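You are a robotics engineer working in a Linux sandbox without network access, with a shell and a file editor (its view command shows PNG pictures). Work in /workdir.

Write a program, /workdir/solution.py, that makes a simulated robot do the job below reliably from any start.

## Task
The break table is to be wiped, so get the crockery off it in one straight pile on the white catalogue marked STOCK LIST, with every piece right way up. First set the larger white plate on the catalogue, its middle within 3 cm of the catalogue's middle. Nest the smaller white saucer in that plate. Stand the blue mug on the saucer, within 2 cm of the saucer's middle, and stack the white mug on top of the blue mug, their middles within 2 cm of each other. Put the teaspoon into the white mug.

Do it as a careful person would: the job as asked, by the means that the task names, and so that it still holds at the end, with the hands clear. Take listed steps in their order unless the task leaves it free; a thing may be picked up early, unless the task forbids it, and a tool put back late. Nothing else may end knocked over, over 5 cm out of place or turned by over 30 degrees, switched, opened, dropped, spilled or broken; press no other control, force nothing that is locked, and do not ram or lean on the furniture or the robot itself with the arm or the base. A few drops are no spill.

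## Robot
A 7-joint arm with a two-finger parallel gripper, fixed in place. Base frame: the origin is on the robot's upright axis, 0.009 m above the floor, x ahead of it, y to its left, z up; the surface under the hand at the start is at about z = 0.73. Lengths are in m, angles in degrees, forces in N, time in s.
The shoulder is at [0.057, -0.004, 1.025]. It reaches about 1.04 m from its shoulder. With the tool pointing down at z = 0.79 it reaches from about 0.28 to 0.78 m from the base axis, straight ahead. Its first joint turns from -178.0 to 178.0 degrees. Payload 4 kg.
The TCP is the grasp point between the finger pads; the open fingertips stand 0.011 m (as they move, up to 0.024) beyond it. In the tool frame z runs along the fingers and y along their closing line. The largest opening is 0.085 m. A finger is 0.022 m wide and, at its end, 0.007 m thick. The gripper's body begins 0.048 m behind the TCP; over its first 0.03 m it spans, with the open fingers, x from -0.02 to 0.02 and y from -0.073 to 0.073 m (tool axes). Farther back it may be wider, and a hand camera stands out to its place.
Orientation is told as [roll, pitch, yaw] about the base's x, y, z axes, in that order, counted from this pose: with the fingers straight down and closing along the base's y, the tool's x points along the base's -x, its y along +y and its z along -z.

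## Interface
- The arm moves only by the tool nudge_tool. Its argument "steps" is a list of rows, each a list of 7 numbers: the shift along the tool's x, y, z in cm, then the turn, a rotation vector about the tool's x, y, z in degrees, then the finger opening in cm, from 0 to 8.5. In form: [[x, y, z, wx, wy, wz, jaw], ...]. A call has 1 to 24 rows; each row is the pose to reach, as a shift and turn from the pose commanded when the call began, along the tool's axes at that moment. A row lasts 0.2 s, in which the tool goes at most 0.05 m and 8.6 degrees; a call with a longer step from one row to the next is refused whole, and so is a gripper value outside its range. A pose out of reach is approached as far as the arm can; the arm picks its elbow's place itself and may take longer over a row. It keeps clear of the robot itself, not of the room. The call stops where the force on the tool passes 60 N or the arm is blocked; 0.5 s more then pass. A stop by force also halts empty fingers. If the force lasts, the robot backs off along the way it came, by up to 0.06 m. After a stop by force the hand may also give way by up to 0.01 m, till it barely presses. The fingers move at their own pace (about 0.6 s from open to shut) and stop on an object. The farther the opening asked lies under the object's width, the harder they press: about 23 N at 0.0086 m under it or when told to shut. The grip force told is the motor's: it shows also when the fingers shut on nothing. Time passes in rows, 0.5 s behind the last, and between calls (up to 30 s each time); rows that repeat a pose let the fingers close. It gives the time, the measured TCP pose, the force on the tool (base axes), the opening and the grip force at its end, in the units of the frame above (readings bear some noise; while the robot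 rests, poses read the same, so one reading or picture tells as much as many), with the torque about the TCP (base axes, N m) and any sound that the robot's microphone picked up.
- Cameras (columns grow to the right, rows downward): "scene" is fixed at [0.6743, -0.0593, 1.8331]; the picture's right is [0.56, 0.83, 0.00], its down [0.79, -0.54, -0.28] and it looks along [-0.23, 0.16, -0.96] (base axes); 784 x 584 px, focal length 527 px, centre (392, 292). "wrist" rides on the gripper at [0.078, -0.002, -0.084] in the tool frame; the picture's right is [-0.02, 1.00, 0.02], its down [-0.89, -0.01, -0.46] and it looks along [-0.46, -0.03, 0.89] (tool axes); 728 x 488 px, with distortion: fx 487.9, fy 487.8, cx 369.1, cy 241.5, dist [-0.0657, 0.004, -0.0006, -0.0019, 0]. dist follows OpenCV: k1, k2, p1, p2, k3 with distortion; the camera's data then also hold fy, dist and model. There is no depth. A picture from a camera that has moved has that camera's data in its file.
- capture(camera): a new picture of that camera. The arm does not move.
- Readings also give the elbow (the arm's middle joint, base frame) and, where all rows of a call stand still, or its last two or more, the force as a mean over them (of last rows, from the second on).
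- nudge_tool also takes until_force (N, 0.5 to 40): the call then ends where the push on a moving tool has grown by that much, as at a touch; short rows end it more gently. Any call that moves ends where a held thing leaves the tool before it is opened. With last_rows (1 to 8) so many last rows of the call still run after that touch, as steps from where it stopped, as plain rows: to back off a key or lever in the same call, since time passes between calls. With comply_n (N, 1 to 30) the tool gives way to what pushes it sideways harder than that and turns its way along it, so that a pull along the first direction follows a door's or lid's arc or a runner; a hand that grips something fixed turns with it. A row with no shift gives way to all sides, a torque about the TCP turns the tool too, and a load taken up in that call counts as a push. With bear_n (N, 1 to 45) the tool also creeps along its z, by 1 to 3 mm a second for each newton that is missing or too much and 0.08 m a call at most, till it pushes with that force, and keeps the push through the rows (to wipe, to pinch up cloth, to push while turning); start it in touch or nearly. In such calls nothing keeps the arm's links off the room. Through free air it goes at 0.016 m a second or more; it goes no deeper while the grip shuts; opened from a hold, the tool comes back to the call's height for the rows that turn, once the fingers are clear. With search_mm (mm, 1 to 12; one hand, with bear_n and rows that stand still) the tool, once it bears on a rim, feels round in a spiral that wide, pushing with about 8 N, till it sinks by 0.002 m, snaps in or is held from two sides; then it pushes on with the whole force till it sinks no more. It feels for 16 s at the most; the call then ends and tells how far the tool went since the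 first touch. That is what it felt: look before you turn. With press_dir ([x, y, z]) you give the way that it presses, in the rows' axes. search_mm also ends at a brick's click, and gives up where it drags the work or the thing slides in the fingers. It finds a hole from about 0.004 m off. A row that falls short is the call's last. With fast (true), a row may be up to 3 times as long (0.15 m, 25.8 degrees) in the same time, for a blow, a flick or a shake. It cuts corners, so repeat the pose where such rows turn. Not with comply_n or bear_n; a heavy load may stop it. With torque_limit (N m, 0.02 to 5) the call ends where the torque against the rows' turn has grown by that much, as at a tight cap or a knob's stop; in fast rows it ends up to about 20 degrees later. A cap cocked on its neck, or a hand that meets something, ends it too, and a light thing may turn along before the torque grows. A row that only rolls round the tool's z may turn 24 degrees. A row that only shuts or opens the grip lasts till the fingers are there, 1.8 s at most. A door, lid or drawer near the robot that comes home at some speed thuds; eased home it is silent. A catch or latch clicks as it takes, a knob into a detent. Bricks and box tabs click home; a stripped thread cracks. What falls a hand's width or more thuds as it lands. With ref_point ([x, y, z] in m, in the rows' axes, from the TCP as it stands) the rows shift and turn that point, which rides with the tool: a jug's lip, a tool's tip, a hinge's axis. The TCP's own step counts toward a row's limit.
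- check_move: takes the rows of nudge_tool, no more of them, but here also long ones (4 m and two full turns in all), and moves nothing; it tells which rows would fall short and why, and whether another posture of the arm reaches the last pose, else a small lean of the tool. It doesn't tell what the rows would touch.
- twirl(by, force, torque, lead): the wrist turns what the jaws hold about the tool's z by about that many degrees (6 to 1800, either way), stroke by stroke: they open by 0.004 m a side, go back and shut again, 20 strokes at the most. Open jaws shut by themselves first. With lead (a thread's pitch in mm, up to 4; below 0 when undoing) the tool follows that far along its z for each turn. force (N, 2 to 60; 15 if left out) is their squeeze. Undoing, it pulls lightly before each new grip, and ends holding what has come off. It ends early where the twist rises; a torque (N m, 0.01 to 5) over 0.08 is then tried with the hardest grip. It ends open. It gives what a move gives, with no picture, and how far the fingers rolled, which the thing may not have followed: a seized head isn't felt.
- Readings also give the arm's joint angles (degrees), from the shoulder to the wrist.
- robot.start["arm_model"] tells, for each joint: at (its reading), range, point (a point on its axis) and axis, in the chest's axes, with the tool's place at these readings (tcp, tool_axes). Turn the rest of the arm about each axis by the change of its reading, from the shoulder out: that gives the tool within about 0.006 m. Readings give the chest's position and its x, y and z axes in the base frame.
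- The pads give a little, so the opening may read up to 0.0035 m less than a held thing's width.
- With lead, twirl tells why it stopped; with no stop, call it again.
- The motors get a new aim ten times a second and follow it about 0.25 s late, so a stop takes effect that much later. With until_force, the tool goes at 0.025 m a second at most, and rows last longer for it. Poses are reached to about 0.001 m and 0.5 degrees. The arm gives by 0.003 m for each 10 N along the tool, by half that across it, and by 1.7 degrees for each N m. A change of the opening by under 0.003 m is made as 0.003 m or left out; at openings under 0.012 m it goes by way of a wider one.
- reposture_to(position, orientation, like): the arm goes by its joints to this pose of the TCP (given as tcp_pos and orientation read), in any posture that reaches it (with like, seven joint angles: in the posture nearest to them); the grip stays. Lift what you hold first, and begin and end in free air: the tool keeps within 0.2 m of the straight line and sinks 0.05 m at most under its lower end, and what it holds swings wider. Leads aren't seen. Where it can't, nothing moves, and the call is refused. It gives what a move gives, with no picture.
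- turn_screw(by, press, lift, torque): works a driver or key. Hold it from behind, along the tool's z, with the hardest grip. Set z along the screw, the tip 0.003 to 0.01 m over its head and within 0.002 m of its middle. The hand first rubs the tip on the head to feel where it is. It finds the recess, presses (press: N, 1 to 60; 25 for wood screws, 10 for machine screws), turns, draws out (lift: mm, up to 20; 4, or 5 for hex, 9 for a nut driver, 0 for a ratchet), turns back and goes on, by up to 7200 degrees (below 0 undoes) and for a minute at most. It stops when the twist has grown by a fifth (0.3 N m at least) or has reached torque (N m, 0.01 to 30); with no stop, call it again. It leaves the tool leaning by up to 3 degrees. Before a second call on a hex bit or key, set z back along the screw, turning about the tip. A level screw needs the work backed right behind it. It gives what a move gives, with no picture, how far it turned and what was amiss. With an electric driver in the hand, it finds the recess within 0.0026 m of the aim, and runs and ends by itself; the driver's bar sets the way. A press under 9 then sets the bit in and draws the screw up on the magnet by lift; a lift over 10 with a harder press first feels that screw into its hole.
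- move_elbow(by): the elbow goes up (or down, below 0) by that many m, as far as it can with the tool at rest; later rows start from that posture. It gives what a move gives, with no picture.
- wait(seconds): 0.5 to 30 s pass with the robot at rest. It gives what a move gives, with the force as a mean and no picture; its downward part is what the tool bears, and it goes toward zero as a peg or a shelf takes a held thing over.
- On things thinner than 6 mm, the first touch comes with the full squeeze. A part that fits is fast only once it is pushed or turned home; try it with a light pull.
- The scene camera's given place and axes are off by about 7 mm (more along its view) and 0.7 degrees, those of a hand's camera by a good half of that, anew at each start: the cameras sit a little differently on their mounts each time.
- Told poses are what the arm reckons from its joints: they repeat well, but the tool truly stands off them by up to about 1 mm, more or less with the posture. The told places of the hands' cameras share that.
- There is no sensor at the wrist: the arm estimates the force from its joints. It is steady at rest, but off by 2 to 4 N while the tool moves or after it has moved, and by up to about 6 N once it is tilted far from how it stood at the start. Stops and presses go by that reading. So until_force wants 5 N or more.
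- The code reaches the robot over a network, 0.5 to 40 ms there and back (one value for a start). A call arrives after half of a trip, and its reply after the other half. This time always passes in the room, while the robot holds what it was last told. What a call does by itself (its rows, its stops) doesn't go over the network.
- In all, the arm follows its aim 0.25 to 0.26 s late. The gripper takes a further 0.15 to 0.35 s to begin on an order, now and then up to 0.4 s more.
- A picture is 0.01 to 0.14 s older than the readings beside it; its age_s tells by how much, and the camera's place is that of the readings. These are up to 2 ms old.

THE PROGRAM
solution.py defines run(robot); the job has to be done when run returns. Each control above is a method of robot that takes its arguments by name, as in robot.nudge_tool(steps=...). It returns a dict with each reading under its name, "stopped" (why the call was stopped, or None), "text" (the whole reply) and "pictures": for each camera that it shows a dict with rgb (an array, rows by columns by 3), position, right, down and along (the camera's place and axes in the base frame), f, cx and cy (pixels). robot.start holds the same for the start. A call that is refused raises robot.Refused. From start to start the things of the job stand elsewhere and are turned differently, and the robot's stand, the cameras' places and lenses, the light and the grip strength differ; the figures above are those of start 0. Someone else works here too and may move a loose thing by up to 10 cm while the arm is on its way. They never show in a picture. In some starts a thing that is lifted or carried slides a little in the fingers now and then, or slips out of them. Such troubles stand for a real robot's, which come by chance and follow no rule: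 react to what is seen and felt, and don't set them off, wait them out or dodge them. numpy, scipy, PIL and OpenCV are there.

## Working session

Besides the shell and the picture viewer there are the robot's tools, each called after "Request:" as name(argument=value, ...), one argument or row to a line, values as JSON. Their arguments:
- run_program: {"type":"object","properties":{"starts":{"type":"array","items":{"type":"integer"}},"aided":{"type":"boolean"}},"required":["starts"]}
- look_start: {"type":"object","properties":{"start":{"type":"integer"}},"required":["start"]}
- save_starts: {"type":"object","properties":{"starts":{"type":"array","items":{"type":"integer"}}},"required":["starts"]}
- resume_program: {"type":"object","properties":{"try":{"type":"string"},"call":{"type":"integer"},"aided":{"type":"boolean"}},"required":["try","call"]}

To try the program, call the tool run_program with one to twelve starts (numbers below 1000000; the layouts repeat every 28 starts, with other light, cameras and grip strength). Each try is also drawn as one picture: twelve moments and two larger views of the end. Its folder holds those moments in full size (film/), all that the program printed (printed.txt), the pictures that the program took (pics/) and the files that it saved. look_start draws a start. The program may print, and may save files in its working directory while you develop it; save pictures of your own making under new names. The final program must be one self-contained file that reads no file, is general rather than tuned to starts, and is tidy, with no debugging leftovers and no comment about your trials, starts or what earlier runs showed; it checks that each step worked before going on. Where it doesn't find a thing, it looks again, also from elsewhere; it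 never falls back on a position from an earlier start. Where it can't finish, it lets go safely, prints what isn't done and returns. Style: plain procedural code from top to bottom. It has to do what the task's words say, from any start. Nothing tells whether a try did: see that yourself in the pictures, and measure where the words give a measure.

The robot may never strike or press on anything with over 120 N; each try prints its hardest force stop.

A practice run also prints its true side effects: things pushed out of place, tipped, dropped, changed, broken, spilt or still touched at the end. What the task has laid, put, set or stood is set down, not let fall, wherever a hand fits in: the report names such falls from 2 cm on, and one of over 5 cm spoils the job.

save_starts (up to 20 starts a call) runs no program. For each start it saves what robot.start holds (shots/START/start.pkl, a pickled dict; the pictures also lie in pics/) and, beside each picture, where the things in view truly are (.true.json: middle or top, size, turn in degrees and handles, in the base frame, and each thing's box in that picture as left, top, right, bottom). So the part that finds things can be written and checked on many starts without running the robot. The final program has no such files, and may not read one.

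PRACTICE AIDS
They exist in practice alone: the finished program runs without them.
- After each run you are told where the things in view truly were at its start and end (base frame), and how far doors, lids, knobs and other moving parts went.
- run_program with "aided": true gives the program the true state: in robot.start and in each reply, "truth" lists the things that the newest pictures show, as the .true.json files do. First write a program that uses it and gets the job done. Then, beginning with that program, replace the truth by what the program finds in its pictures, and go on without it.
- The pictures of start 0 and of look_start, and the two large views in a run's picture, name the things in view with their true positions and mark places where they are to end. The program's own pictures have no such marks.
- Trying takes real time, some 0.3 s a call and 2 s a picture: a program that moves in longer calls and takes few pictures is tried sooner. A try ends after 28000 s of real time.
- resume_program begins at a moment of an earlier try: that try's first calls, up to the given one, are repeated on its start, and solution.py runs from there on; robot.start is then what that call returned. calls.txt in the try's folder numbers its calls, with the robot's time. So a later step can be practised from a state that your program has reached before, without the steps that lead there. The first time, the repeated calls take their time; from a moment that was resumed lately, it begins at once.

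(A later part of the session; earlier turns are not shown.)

```bash
cd /workdir; cat src/10_motion.py
```

```text
import cv2
import numpy as np
from scipy.spatial.transform import Rotation

UP = np.array([0.0, 0.0, 1.0])
TOOL_DOWN = np.diag([-1.0, 1.0, -1.0])
WIDE_OPEN = 0.085
WRIST_TO_TCP = 0.31
TCP_TO_TIP = 0.0235

# What is known about the robot, and about the things on the table.
arm = {}
world = {}


class Trouble(Exception):
    """A step did not work as it should."""


# ---------------------------------------------------------------- geometry

def unit(v):
    v = np.asarray(v, float)
    return v / np.maximum(np.linalg.norm(v, axis=-1, keepdims=True), 1e-12)


def heading(degrees):
    """Level unit vector with the given azimuth."""
    a = np.radians(degrees)
    return np.stack([np.cos(a), np.sin(a), np.zeros_like(a)], -1)


def azimuth(v):
    return float(np.degrees(np.arctan2(v[1], v[0])))


def wrap(degrees):
    return (degrees + 180.0) % 360.0 - 180.0


def turn(axis, degrees):
    return Rotation.from_rotvec(unit(axis) * np.radians(degrees)).as_matrix()


def turn_between(a, b):
    """Rotation vector, in degrees and in a's axes, that takes axes a to axes b."""
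    return np.degrees(Rotation.from_matrix(a.T @ b).as_rotvec())


def level_gap(a, b):
    return float(np.hypot(a[0] - b[0], a[1] - b[1]))


def hand_axes(towards, lean, roll=0.0):
    """Tool axes with the fingers leaning from straight down towards an azimuth; camera on top at roll 0."""
    return turn(UP, towards) @ turn([0, 1, 0], -lean) @ np.diag([1.0, -1.0, -1.0]) @ turn(UP, roll)


def between(a, b, share):
    """The pose that lies a share of the way from pose a to pose b."""
    spin = Rotation.from_rotvec(np.radians(turn_between(a[1], b[1])) * share).as_matrix()
    return a[0] + (b[0] - a[0]) * share, a[1] @ spin


# ---------------------------------------------------------------- arm model

def learn_arm(robot):
    start = robot.start
    model = start["arm_model"]
    chest, axes = np.array(start["chest position"]), np.array(start["chest axes"])
    arm.update(robot=robot, reading=start, jaw=WIDE_OPEN,
               points=np.array(model["point"]) @ axes + chest, axes=unit(model["axis"]) @ axes,
               zero=np.radians(model["at"]), limits=np.radians(model["range"]),
               tcp=np.array(model["tcp"]) @ axes + chest, tool=(np.array(model["tool_axes"]) @ axes).T)
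    arm["shoulder"] = arm["points"][1]


def tool_pose():
    reading = arm["reading"]
    axes = Rotation.from_euler("xyz", reading["orientation"], degrees=True).as_matrix() @ TOOL_DOWN
    return np.array(reading["tcp_pos"], float), axes


def joints_now():
    return np.radians(arm["reading"]["joint angles"])


def bearing(point):
    """Azimuth of a point as seen from the shoulder."""
    return azimuth(point - arm["shoulder"])


def forward(joints):
    """Tool place, tool axes, joint points and joint axes for a batch of postures."""
    spin, shift = np.tile(np.eye(3), (len(joints), 1, 1)), np.zeros((len(joints), 3))
    points, axes = [], []
    for point, axis, change in zip(arm["points"], arm["axes"], (joints - arm["zero"]).T):
        points.append(spin @ point + shift)
        axes.append(spin @ axis)
        spin = spin @ Rotation.from_rotvec(change[:, None] * axis).as_matrix()
        shift = points[-1] - spin @ point
    return spin @ arm["tcp"] + shift, spin @ arm["tool"], np.stack(points, 1), np.stack(axes, 1)


def inverse(places, tools, joints, rounds):
    """Postures near the given ones that reach a batch of poses, and which of them do."""
    for _ in range(rounds):
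        place, tool, points, axes = forward(joints)
        twist = Rotation.from_matrix(tools @ tool.transpose(0, 2, 1)).as_rotvec()
        error = np.hstack([places - place, 0.3 * twist])
        jacobian = np.concatenate([np.cross(axes, place[:, None] - points), 0.3 * axes], 2)
        normal = jacobian.transpose(0, 2, 1) @ jacobian + 2e-4 * np.eye(6)
        step = (jacobian @ np.linalg.solve(normal, error[..., None]))[..., 0]
        step /= np.maximum(1.0, np.abs(step).max(1, keepdims=True) / 0.45)
        joints = np.clip(joints + step, *arm["limits"].T)
    return joints, np.linalg.norm(error, axis=1) < 0.002


def hand_balls(jaw):
    """Balls (x, y, z, radius in tool axes) that cover the hand behind its fingertips."""
    side = jaw / 2
    balls = [(0.08, 0, -0.10, 0.036), (0.045, 0, -0.125, 0.03), (0, 0, -0.10, 0.042)]
    balls += [(0, 0, z, 0.048) for z in (-0.15, -0.20, -0.25, -0.31)]
    for sign in (-1, 1):
        balls += [(0, sign * (side + 0.008), -0.025, 0.014), (0, sign * (side * 0.5 + 0.028), -0.065, 0.024)]
    return np.array(balls)


def clearance(joints, blocks, jaw):
    """Least distance from hand and forearm to upright cylinders (x, y, radius, top)."""
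    place, tool, points, _ = forward(joints)
    balls = hand_balls(jaw)
    share = np.linspace(0, 0.8, 5)[:, None]
    centres = np.concatenate([place[:, None] + balls[:, :3] @ tool.transpose(0, 2, 1),
                              points[:, 3:4] * (1 - share) + points[:, 5:6] * share], 1)
    radii = np.r_[balls[:, 3], np.full(len(share), 0.06)]
    least = np.full(len(joints), 1.0)
    for x, y, radius, top in blocks:
        aside = np.hypot(centres[..., 0] - x, centres[..., 1] - y) - radius
        above = centres[..., 2] - top
        gap = np.hypot(np.maximum(aside, 0), np.maximum(above, 0)) + np.minimum(np.maximum(aside, above), 0)
        least = np.minimum(least, (gap - radii).min(1))
    return least


def strain(joints):
    """How awkward postures are: near a joint's end, stretched out, or with the elbow swung aside."""
    room = np.degrees(np.minimum(joints - arm["limits"][:, 0], arm["limits"][:, 1] - joints))
    wanted = np.array([50, 30, 50, 18, 40, 20, 35])
    cost = 4 * (np.maximum(0, 1 - room / wanted) ** 2).sum(1)
    cost += 4 * np.maximum(0, 1 - np.degrees(joints[:, 3]) / 50) ** 2
    cost += 0.6 * np.maximum(0, 1 - np.abs(np.degrees(joints[:, 5])) / 20) ** 2
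    points = forward(joints)[2] - arm["shoulder"]
    swing = (unit(np.cross(points[:, 5], UP)) * points[:, 3]).sum(1)
    return cost + (swing / 0.25) ** 2


def follow(joints, places, tools, blocks, jaw):
    """Lead postures along routes in thought: the cost of each route, and its last posture."""
    joints, cost, worst = joints.copy(), np.zeros(len(joints)), np.zeros(len(joints))
    for k in range(places.shape[1]):
        live = np.flatnonzero(np.isfinite(cost))
        if not len(live):
            break
        after, reached = inverse(places[live, k], tools[live, k], joints[live], 7)
        gap = clearance(after, blocks, jaw)
        worst[live] = np.maximum(worst[live], strain(after) + 2 * np.maximum(0, 1 - gap / 0.025) ** 2)
        cost[live] += np.where(reached & (gap > 0), 0.3 * np.abs(after - joints[live]).max(1) ** 2, np.inf)
        joints[live] = after
    return cost + worst, joints


def best_route(routes, penalties, blocks, jaw):
    """Index and first posture of the handiest of some equally long lists of poses."""
    wrists = np.radians([[0, 50, 0], [0, -50, 0], [80, 50, -80], [-80, 50, 80], [80, -50, -80], [-80, -50, 80],
                         [0, 60, 140], [0, 60, -140]])
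    owner = np.repeat(np.arange(len(routes)), len(wrists))
    places = np.array([[pose[0] for pose in route] for route in routes])[owner]
    tools = np.array([[pose[1] for pose in route] for route in routes])[owner]
    reach = places[:, 0] - WRIST_TO_TCP * tools[:, 0, :, 2] - arm["shoulder"]
    joints = np.zeros((len(owner), 7))
    joints[:, 0] = np.arctan2(reach[:, 1], reach[:, 0])
    joints[:, 1], joints[:, 3] = np.radians(30), np.radians(95)
    joints[:, 4:] = np.tile(wrists, (len(routes), 1))
    joints, reached = inverse(places[:, 0], tools[:, 0], joints, 20)
    cost = np.full(len(owner), np.inf)
    cost[reached] = follow(joints[reached], places[reached], tools[reached], blocks, jaw)[0]
    cost += np.asarray(penalties, float)[owner] + 0.05 * np.abs(joints - joints_now()).max(1)
    best = int(np.argmin(cost))
    if not np.isfinite(cost[best]):
        raise Trouble("no free way for the arm")
    return int(owner[best]), joints[best]


# ---------------------------------------------------------------- moving

def send(poses, jaws=None, **options):
    """Run poses as rows; returns why the arm stopped early, or None."""
    jaws = [arm["jaw"]] * len(poses) if jaws is None else jaws
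    for k in range(0, len(poses), 24):
        place, axes = tool_pose()
        rows = [[float(v) for v in (*(axes.T @ (p - place) * 100), *turn_between(axes, a), jaw * 100)]
                for (p, a), jaw in zip(poses[k:k + 24], jaws[k:k + 24])]
        arm["reading"] = arm["robot"].nudge_tool(steps=rows, **options)
        arm["jaw"] = rows[-1][6] / 100
        if arm["reading"]["stopped"]:
            return arm["reading"]["stopped"]
    return None


def glide(route, stride=0.04, swing=7.0, **options):
    """Go through the poses of a route, with a soft start and end."""
    route = [tool_pose()] + list(route)
    lengths = [max(np.linalg.norm(b[0] - a[0]) / stride, np.linalg.norm(turn_between(a[1], b[1])) / swing, 1e-6)
               for a, b in zip(route, route[1:])]
    marks = np.r_[0, np.cumsum(lengths)]
    calls = int(np.ceil(marks[-1] / 21))
    count = int(np.ceil(marks[-1] / calls)) + 3
    pace = np.tile(np.minimum(4, np.minimum(np.arange(count) + 1, count - np.arange(count))), calls)
    poses = []
    for at in np.interp(np.cumsum(pace) / pace.sum() * marks[-1], marks, np.arange(len(marks))):
        leg = min(int(at), len(lengths) - 1)
        poses.append(between(route[leg], route[leg + 1], at - leg))
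    return send(poses, **options)


def creep(shift, stride=0.001, force=5.0):
    """Shift the tool slowly until it touches something; tells whether it did."""
    place, axes = tool_pose()
    count = max(1, int(np.ceil(np.linalg.norm(shift) / stride)))
    return bool(send([(place + shift * (k + 1) / count, axes) for k in range(count)], until_force=force))


def set_jaw(opening):
    send([tool_pose()] * 3, [opening] * 3)


def reposture(pose, posture):
    angles = Rotation.from_matrix(pose[1] @ TOOL_DOWN).as_euler("xyz", degrees=True)
    arm["reading"] = arm["robot"].reposture_to(position=pose[0].tolist(), orientation=angles.tolist(),
                                               like=np.degrees(posture).tolist())


def way_is_free(route, blocks, posture=None):
    """Whether the arm can glide along a route from where it is, ending near the given posture."""
    route, poses = [tool_pose()] + route, []
    for a, b in zip(route, route[1:]):
        count = 1 + int(max(np.linalg.norm(b[0] - a[0]) / 0.04, np.linalg.norm(turn_between(a[1], b[1])) / 12))
        poses += [between(a, b, (k + 1) / count) for k in range(count)]
    places, tools = np.array([[pose[0] for pose in poses]]), np.array([[pose[1] for pose in poses]])
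    tips = places[0, :-1] + TCP_TO_TIP * tools[0, :-1, :, 2]
    if any(level_gap(tip, block) < block[2] + 0.02 and tip[2] < block[3] + 0.015 for tip in tips for block in blocks):
        return False
    cost, last = follow(joints_now()[None], places, tools, blocks, arm["jaw"])
    if posture is None:
        return cost[0] < 5
    allowed = 2.5 + strain(np.array([joints_now(), posture])).max()
    return cost[0] < allowed and np.abs(last[0] - posture).max() < np.radians(35)


def aloft(pose):
    """A pose above the given one, higher than all on the table and well within reach."""
    place = np.r_[pose[0][:2], max(pose[0][2], world["table"] + 0.39)]
    reach = place - WRIST_TO_TCP * pose[1][:, 2] - arm["shoulder"]
    out = np.hypot(reach[0], reach[1])
    place[:2] += reach[:2] / out * (np.clip(out, 0.3, np.sqrt(max(0.67 ** 2 - reach[2] ** 2, 0.1))) - out)
    return place, pose[1]


def travel(pose, posture, blocks):
    """Bring the tool to a pose through free air: straight if possible, else over the top."""
    for route in ([pose], [aloft(tool_pose()), aloft(pose), pose]):
        if way_is_free(route, blocks, posture):
            glide(route, 0.045, 8.0)
            if has_reached(pose) and np.abs(joints_now() - posture).max() < np.radians(50):
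                return
            break
    glide([aloft(tool_pose())], 0.045)
    high = aloft(pose)
    for share in np.linspace(0.2, 1, 5):
        place, axes = between(pose, high, share)
        posture = inverse(place[None], axes[None], posture[None], 8)[0][0]
    try:
        reposture(high, posture)
    except arm["robot"].Refused:
        towards = bearing((tool_pose()[0] + high[0]) / 2)
        middle = np.r_[(arm["shoulder"] + 0.45 * heading(towards))[:2], world["table"] + 0.42]
        reposture((middle, hand_axes(towards, 15)), np.radians([towards, 5, 0, 85, 0, 75, 0]))
        reposture(high, posture)
    stopped = glide([pose])
    if stopped or not has_reached(pose):
        raise Trouble(f"the arm did not get where it should ({stopped})")


def has_reached(pose):
    place, axes = tool_pose()
    return np.linalg.norm(place - pose[0]) < 0.008 and np.linalg.norm(turn_between(axes, pose[1])) < 3
```

```bash
cd /workdir; cat src/20_vision.py
```

```text
# ---------------------------------------------------------------- cameras

CAMERAS = ("wrist", "scene")
# How far the cameras may sit off their told place (m) and axes (rad).
MOUNT_DOUBT = np.repeat([0.004, 0.007, 0.008, 0.012], 3)


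def forget_mounts():
    arm["mounts"], arm["mount spread"] = np.zeros(12), np.diag(MOUNT_DOUBT)


def camera_pose(view, mounts=None):
    """Place and axes (right, down, along) of a view's camera, corrected for how it sits on its mount."""
    error = (arm["mounts"] if mounts is None else mounts).reshape(2, 6)[CAMERAS.index(view["camera"])]
    return view["position"] + view["axes"] @ error[:3], view["axes"] @ cv2.Rodrigues(error[3:])[0]


def project(view, points, mounts=None):
    place, axes = camera_pose(view, mounts)
    local = (points - place) @ axes
    depth = np.maximum(local[..., 2], 0.005)
    x, y = local[..., 0] / depth, local[..., 1] / depth
    k1, k2, p1, p2, k3 = view.get("dist", np.zeros(5))
    r2 = np.minimum(x * x + y * y, 1.6)
    gain = 1 + r2 * (k1 + r2 * (k2 + r2 * k3)) + 2 * p1 * np.clip(y, -1, 1) + 2 * p2 * np.clip(x, -1, 1)
    return np.stack([view["cx"] + view["f"] * (x * gain + p2 * r2),
                     view["cy"] + view.get("fy", view["f"]) * (y * gain + p1 * r2)], -1)


def pixels_per_metre(view, point):
    return view["f"] / max((point - view["position"]) @ view["along"], 0.03)


def sample(image, pixels):
    """Values of an image at pixel places; zero outside it."""
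    flat = pixels.reshape(-1, pixels.shape[-2], 2).astype(np.float32)
    return cv2.remap(image, flat, None, cv2.INTER_LINEAR).reshape(pixels.shape[:-1] + image.shape[2:])


def robot_free_mask(view):
    """1 where the picture is not covered by the robot itself."""
    free = np.ones(view["rgb"].shape[:2], np.float32)
    cv2.rectangle(free, (0, 0), (free.shape[1] - 1, free.shape[0] - 1), 0, 6)
    place, axes = tool_pose()
    side = arm["reading"]["opening"] / 2
    tip = TCP_TO_TIP - 0.012 * (2 * side / WIDE_OPEN) ** 2
    finger = [(0.013, side - 0.001, tip + 0.003), (0.013, side + 0.012, tip + 0.003),
              (0.013, side - 0.001, -0.04), (0.013, side + 0.024, -0.04)]
    links = [(0.021, side, tip - 0.036), (0.021, side + 0.034, tip - 0.042), (0.021, 0, -0.06), (0.021, 0.08, -0.06)]
    for part in (finger, links):
        for sign in (-1, 1):
            corners = np.array([(edge * x, sign * y, z) for x, y, z in part for edge in (-1, 1)])
            cv2.fillConvexPoly(free, cv2.convexHull(project(view, place + corners @ axes.T).astype(np.int32)), 0)
    if view["camera"] == "scene":
        joints = forward(joints_now()[None])[2][0]
        balls = [(place + axes @ ball[:3], ball[3]) for ball in hand_balls(2 * side)]
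        balls += [(a + (b - a) * share, 0.056) for a, b in zip(joints, joints[1:6]) for share in np.linspace(0, 1, 8)]
        for centre, radius in balls:
            column, row = project(view, centre)
            cv2.circle(free, (int(column), int(row)), int(radius * pixels_per_metre(view, centre)), 0, -1)
    return free


def take_view(camera):
    """A new picture, with what the searches need of it."""
    view = dict(arm["robot"].capture(camera=camera)["pictures"][camera], camera=camera, slopes={})
    view["axes"] = Rotation.from_matrix(np.column_stack([view["right"], view["down"], view["along"]])).as_matrix()
    colour = cv2.GaussianBlur(view["rgb"].astype(np.float32), (0, 0), 0.9) + 25
    view["light"] = np.log(colour[..., :2].mean(2))
    tint = np.log(colour[..., [0, 2]] / colour[..., [1, 0]])
    tint -= np.median(tint[view["light"] >= np.percentile(view["light"], 60)], axis=0)
    view["red"], view["blue"] = tint[..., 0].copy(), tint[..., 1].copy()
    view["free"] = robot_free_mask(view)
    view["grain"] = max(0.004, float(np.percentile(np.linalg.norm(gradient(view["light"]), axis=2), 35)))
    return view


# ---------------------------------------------------------------- image measures

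def gradient(image):
    return np.dstack([cv2.Sobel(image, cv2.CV_32F, 1, 0), cv2.Sobel(image, cv2.CV_32F, 0, 1)]) / 8


def edge_field(image, faint):
    """Gradient vectors, of length near 1 on any edge well above the faint level."""
    slope = gradient(image)
    return slope / np.sqrt((slope ** 2).sum(2, keepdims=True) + np.float32(faint ** 2))


def edge_agreement(view, points, outward, blur):
    """Per outline point: how clearly the picture brightens outwards there (-1 to 1), and whether it shows."""
    if blur not in view["slopes"]:
        smooth = cv2.GaussianBlur(view["light"], (0, 0), blur)
        view["slopes"][blur] = edge_field(smooth, 3 * view["grain"] / (0.5 + blur))
    pixels = project(view, points)
    along = np.gradient(pixels, axis=-2)
    normal = unit(along[..., ::-1] * [1, -1])
    normal *= np.sign((normal * (project(view, points + 0.001 * outward) - pixels)).sum(-1, keepdims=True))
    slope = sample(view["slopes"][blur], pixels)
    return (slope * normal).sum(-1) ** 3 / ((slope ** 2).sum(-1) + 1e-6), sample(view["free"], pixels)


def plane_view(view, image, origin, axes, half, step):
    """An image resampled on a square in the x-y plane of the axes, and where that is seen."""
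    ticks = np.arange(-half, half + 1) * step
    pixels = project(view, origin + ticks[None, :, None] * axes[:, 0] + ticks[:, None, None] * axes[:, 1])
    return sample(image, pixels), sample(view["free"], pixels) > 0.99


def shrunk(view, image, point, step):
    """An image smoothed for being resampled in steps of that size near a point."""
    blur = 0.45 * step * pixels_per_metre(view, point)
    return cv2.GaussianBlur(image, (0, 0), blur) if blur > 0.8 else image


def polish(score, start, spread, rounds=12, count=160):
    """Parameters near the start that maximise a score, by narrowing random trials."""
    random = np.random.default_rng(0)
    best, root = np.array(start, float), np.diag(spread)
    for _ in range(rounds):
        trials = np.vstack([best, best + random.standard_normal((count, len(best))) @ root.T])
        leaders = trials[np.argsort(-score(trials))[:count // 8]]
        scatter = (leaders - best).T @ (leaders - best) / len(leaders)
        root = np.linalg.cholesky(0.75 * scatter + 0.15 * root @ root.T)
        best = leaders[:3].mean(0)
    return best


# ---------------------------------------------------------------- rims of the crockery

# Usual proportions; the true size of each piece is measured. "edges" tells at which distances from the
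# rim's line the picture brightens (+) or darkens (-) outwards, "seat" how far under the rim the next piece stands.
CROCKERY = {
    "plate": dict(radius=0.0993, height=0.020, seat=0.014, edges=[(0.0, -1.0)]),
    "saucer": dict(radius=0.0745, height=0.020, seat=0.014, edges=[(0.0, -1.0)]),
    "blue mug": dict(radius=0.0365, height=0.095, seat=0.003, edges=[(-0.0014, 0.4), (0.0014, -0.6)]),
    "white mug": dict(radius=0.0372, height=0.095, seat=0.003, edges=[(-0.002, 0.7), (0.002, -0.3)]),
}


def is_mug(name):
    return name.endswith("mug")


def size_of(piece):
    return piece["radius"] / CROCKERY[piece["name"]]["radius"]


def height_of(piece):
    return CROCKERY[piece["name"]]["height"] * size_of(piece)


def foot_of(piece):
    return piece["centre"] - piece["axes"][:, 2] * height_of(piece)


def tilt_of(thing):
    return float(np.degrees(np.arccos(np.clip(thing["axes"][2, 2], -1, 1))))


def new_piece(name, centre, axes, radius):
    """A piece of crockery: the middle of its rim, and axes with z out of its mouth and x towards any handle."""
    return dict(name=name, centre=centre, axes=axes, radius=radius, oval=np.zeros(2))


def rim_points(piece, degrees):
    radius = piece["radius"] * (1 + heading(2 * degrees)[:, :2] @ piece["oval"])
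    return piece["centre"] + (heading(degrees) * radius[:, None]) @ piece["axes"].T


def rim_template(name, radius, cells):
    """What the edge field looks like round a rim that is that many cells in radius."""
    ticks = np.arange(-int(cells * 1.06) - 3, int(cells * 1.06) + 4)
    offset = np.dstack(np.meshgrid(ticks, ticks))
    distance = np.linalg.norm(offset, axis=2)
    template = np.zeros(offset.shape)
    for shift, weight in CROCKERY[name]["edges"]:
        band = np.maximum(0, 1 - np.abs(distance - cells * (1 + shift / radius)))
        template += weight * unit(offset) * (band / band.sum())[..., None]
    return template.astype(np.float32)


def rim_candidates(view, name, radius, around, span, heights, attitudes):
    """Likely rims (score, piece) within a span of a place, between two heights, for the given axes."""
    step = radius / (30 if is_mug(name) else 22)
    half = int((span + 1.2 * radius) / step)
    light = shrunk(view, view["light"], around, step)
    eye = camera_pose(view)[0]
    nearer = (eye[2] - around[2]) / np.maximum(eye[2] - np.array(heights), 0.05)
    sizes = np.arange(radius / step * nearer[0], min(radius / step * nearer[1], 0.85 * half) + 0.5, 0.8)
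    templates = [rim_template(name, radius, cells) for cells in sizes]
    found = []
    for axes in attitudes:
        if unit(eye - around) @ axes[:, 2] < 0.35:
            continue
        flat, seen = plane_view(view, light, around, axes, half, step)
        field = edge_field(flat, 3.5 * view["grain"]) * cv2.erode(seen.astype(np.float32), None)[..., None]
        for cells, template in zip(sizes, templates):
            match = cv2.matchTemplate(field, template, cv2.TM_CCORR)
            for _ in range(2):
                _, score, _, spot = cv2.minMaxLoc(match)
                cv2.circle(match, spot, int(cells / 2), 0, -1)
                middle = around + axes[:, :2] @ (np.array(spot) + len(template) // 2 - half) * step
                centre = eye + (middle - eye) * radius / (cells * step)
                if heights[0] - 0.015 < centre[2] < heights[1] + 0.015:
                    found.append((score, new_piece(name, centre, axes, radius)))
    distinct = []
    for score, piece in sorted(found, key=lambda entry: -entry[0]):
        if score > 0.13 and all(np.linalg.norm(piece["centre"] - other["centre"]) > radius / 2 for other in distinct):
            distinct.append(piece)
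    return distinct


def rim_edges(view, piece, mounts, nudge, reach):
    """Where the picture shows the rim near its expected line: angles, pixels, normals; and how many points show."""
    degrees = np.arange(0.0, 360.0, 3.0)
    points = rim_points(piece, degrees) + nudge
    pixels = project(view, points, mounts)
    along = unit(np.roll(pixels, -1, 0) - np.roll(pixels, 1, 0))
    normal = along[:, ::-1] * [1, -1]
    normal *= np.sign((normal * (pixels - project(view, piece["centre"], mounts))).sum(1, keepdims=True))
    zoom = view["f"] / np.maximum((points - view["position"]) @ view["along"], 0.03)
    offsets = np.arange(-reach, reach + 0.1, 0.25)
    response = np.zeros((len(degrees), len(offsets)))
    for shift, weight in CROCKERY[piece["name"]]["edges"]:
        line = pixels[:, None] + (offsets + shift * zoom[:, None])[..., None] * normal[:, None]
        width = np.maximum(0.8, 0.0004 * zoom)[:, None, None] * normal[:, None]
        rise = np.mean([sample(view["light"], line + aside * along[:, None] + width)
                        - sample(view["light"], line + aside * along[:, None] - width)
                        for aside in (-3, -1.5, 0, 1.5, 3)], 0)
        response += weight * np.arcsinh(rise / (3 * view["grain"]))
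    response *= sample(view["free"], pixels[:, None] + offsets[:, None] * normal[:, None]) > 0.99
    best = np.argmax(response * (1 - 0.4 * (offsets / reach) ** 2), 1)
    shown = sample(view["free"], pixels) > 0.99
    good = shown & (response[np.arange(len(best)), best] > 0.5)
    return (degrees[good], (pixels + offsets[best, None] * normal)[good], normal[good]), int(shown.sum())


def fit_rim(views, start, shift=0.05, tilt=2.0, size=0.004, pivot=None, reach=10.0):
    """Fit a rim, and with it the cameras' mounts, to the edges in some views.

    shift (m), tilt (degrees, about the pivot) and size (a share) tell how far off the start may be.
    The result's "support" is, per view, the share of the rim's visible line that lies on an edge.
    """
    pivot = start["centre"] if pivot is None else pivot

    def unpack(x):
        spin = cv2.Rodrigues(x[3:6] * np.radians(tilt))[0]
        piece = dict(start, centre=pivot + spin @ (start["centre"] - pivot) + x[:3] * shift, axes=spin @ start["axes"],
                     radius=start["radius"] * (1 + x[6] * size), oval=start["oval"] + x[7:9] * 0.003)
        return piece, arm["mounts"] + arm["mount spread"] @ x[9:21], x[21:].reshape(-1, 3) * 0.0005

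    def misses(x):
        piece, mounts, nudges = unpack(x)
        return [((project(view, rim_points(piece, degrees) + nudge, mounts) - pixels) * normal).sum(1)
                for view, nudge, ((degrees, pixels, normal), _) in zip(views, nudges, edges)]

    x = np.zeros(21 + 3 * len(views))
    slack = [0.7 + 0.0003 * pixels_per_metre(view, start["centre"]) for view in views]
    for width in np.geomspace(reach, 2.5, 7):
        piece, mounts, nudges = unpack(x)
        edges = [rim_edges(view, piece, mounts, nudge, width * px) for view, nudge, px in zip(views, nudges, slack)]
        noise = np.concatenate([np.full(len(edge[0][0]), px) for edge, px in zip(edges, slack)])
        miss = np.concatenate(misses(x)) / noise
        jacobian = np.column_stack([(np.concatenate(misses(x + 1e-3 * e)) / noise - miss) / 1e-3
                                    for e in np.eye(len(x))])
        change = np.zeros(len(x))
        for scale in (0.6, 0.4, 0.25, 0.25):
            weighted = jacobian.T / (1 + ((miss + jacobian @ change) / (scale * width)) ** 2) ** 2
            knowledge = weighted @ jacobian + np.eye(len(x))
            change = -np.linalg.solve(knowledge, weighted @ miss + x)
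        x += change
    piece, piece["mounts"], nudges = unpack(x)
    piece["mount spread"] = arm["mount spread"] @ np.linalg.cholesky(np.linalg.inv(knowledge)[9:21, 9:21])
    edges = [rim_edges(view, piece, piece["mounts"], nudge, 3.5 * px) for view, nudge, px in zip(views, nudges, slack)]
    piece["support"] = np.array([(np.abs(miss) < px).sum() / max(shown, 40)
                                 for miss, px, (_, shown) in zip(misses(x), slack, edges)])
    piece["surprise"] = float(np.linalg.norm(x[9:]))
    return piece


def colour_fits(view, piece):
    """Whether the picture has the piece's colour along its rim."""
    degrees = np.arange(0.0, 360.0, 6.0)
    shares = (1.05, 1.08, 1.11) if is_mug(piece["name"]) else (0.9,)
    pixels = np.array([project(view, rim_points(dict(piece, radius=piece["radius"] * s), degrees)) for s in shares])
    shown = sample(view["free"], pixels).min(0) > 0.99
    if shown.sum() < 12:
        return False
    blue = np.percentile(sample(view["blue"], pixels).max(0)[shown], 35) > 0.08
    red = np.median(sample(view["red"], pixels)[:, shown]) > 0.25
    return not red and blue == (piece["name"] == "blue mug")


def find_rims(view, name, radius, around, span, heights, attitudes=(np.eye(3),), tilt=3.0):
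    """The rims of that kind that one view shows, the clearest first."""
    fits = [fit_rim([view], piece, tilt=tilt, reach=6.0)
            for piece in rim_candidates(view, name, radius, around, span, heights, attitudes)[:5]]
    fits = [piece for piece in fits if piece["support"][0] > 0.55 and colour_fits(view, piece)
            and heights[0] - 0.015 < piece["centre"][2] < heights[1] + 0.015]
    return sorted(fits, key=lambda piece: -piece["support"][0])


def find_handle(views, mug):
    """The mug's axes, turned so that x points to its handle."""
    degrees = np.arange(0.0, 360.0, 2.0)
    out = heading(degrees) @ mug["axes"].T
    across = np.cross(mug["axes"][:, 2], out)[:, None]
    reach = np.linspace(0.044, 0.072, 15) * size_of(mug)
    depth = np.interp(reach, [0.04, 0.055, 0.066, 0.074], [0.019, 0.018, 0.024, 0.038])
    spine = mug["centre"] + out[:, None] * reach[:, None] - depth[:, None] * mug["axes"][:, 2]
    score = np.zeros(len(degrees))
    for view in views:
        if mug["name"] == "blue mug":
            score += np.clip(sample(view["blue"], project(view, spine)), 0, 0.4).mean(1)
        sides = []
        for sign in (-1, 1):
            rises = [edge_agreement(view, spine + sign * half * across, sign * across, 1.2)
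                     for half in (0.005, 0.006, 0.007)]
            sides.append(np.max([(np.abs(rise) * shown).mean(1) for rise, shown in rises], 0))
        score += np.minimum(*sides) + 0.3 * np.maximum(*sides)
    return mug["axes"] @ turn(UP, degrees[np.argmax(score)])


def fit_held(views, expected, pivot):
    """Fit the rim of a piece in the hand, which may have slid or swung about the place where it is gripped."""
    degrees = np.arange(0.0, 360.0, 6.0)
    spokes = heading(degrees) @ expected["axes"].T

    def moved(trials, points):
        spins = Rotation.from_rotvec(trials[:, 3:]).as_matrix()
        return pivot + trials[:, None, :3] + (points - pivot) @ spins.transpose(0, 2, 1)

    def score(trials):
        total = -0.004 * ((trials / spread) ** 2).sum(1)
        outward = unit(moved(trials, pivot + spokes) - moved(trials, pivot[None]))
        for view in views:
            for shift, weight in CROCKERY[expected["name"]]["edges"]:
                points = moved(trials, rim_points(expected, degrees) + shift * spokes)
                rise, shown = edge_agreement(view, points, outward, 4.0 if view["camera"] == "wrist" else 1.0)
                total += weight * (rise * shown).sum(1) / np.maximum(shown.sum(1), 25)
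        return total

    spread = np.repeat([0.004, 0.09], 3)
    best = polish(score, np.zeros(6), spread, 6, 240)
    swung = dict(expected, centre=moved(best[None], expected["centre"][None])[0, 0],
                 axes=Rotation.from_rotvec(best[3:]).as_matrix() @ expected["axes"])
    fits = [fit_rim(views, start, shift=0.005, tilt=8.0, size=0.002, pivot=pivot) for start in (expected, swung)]
    return max(fits, key=lambda piece: piece["support"].sum())
```

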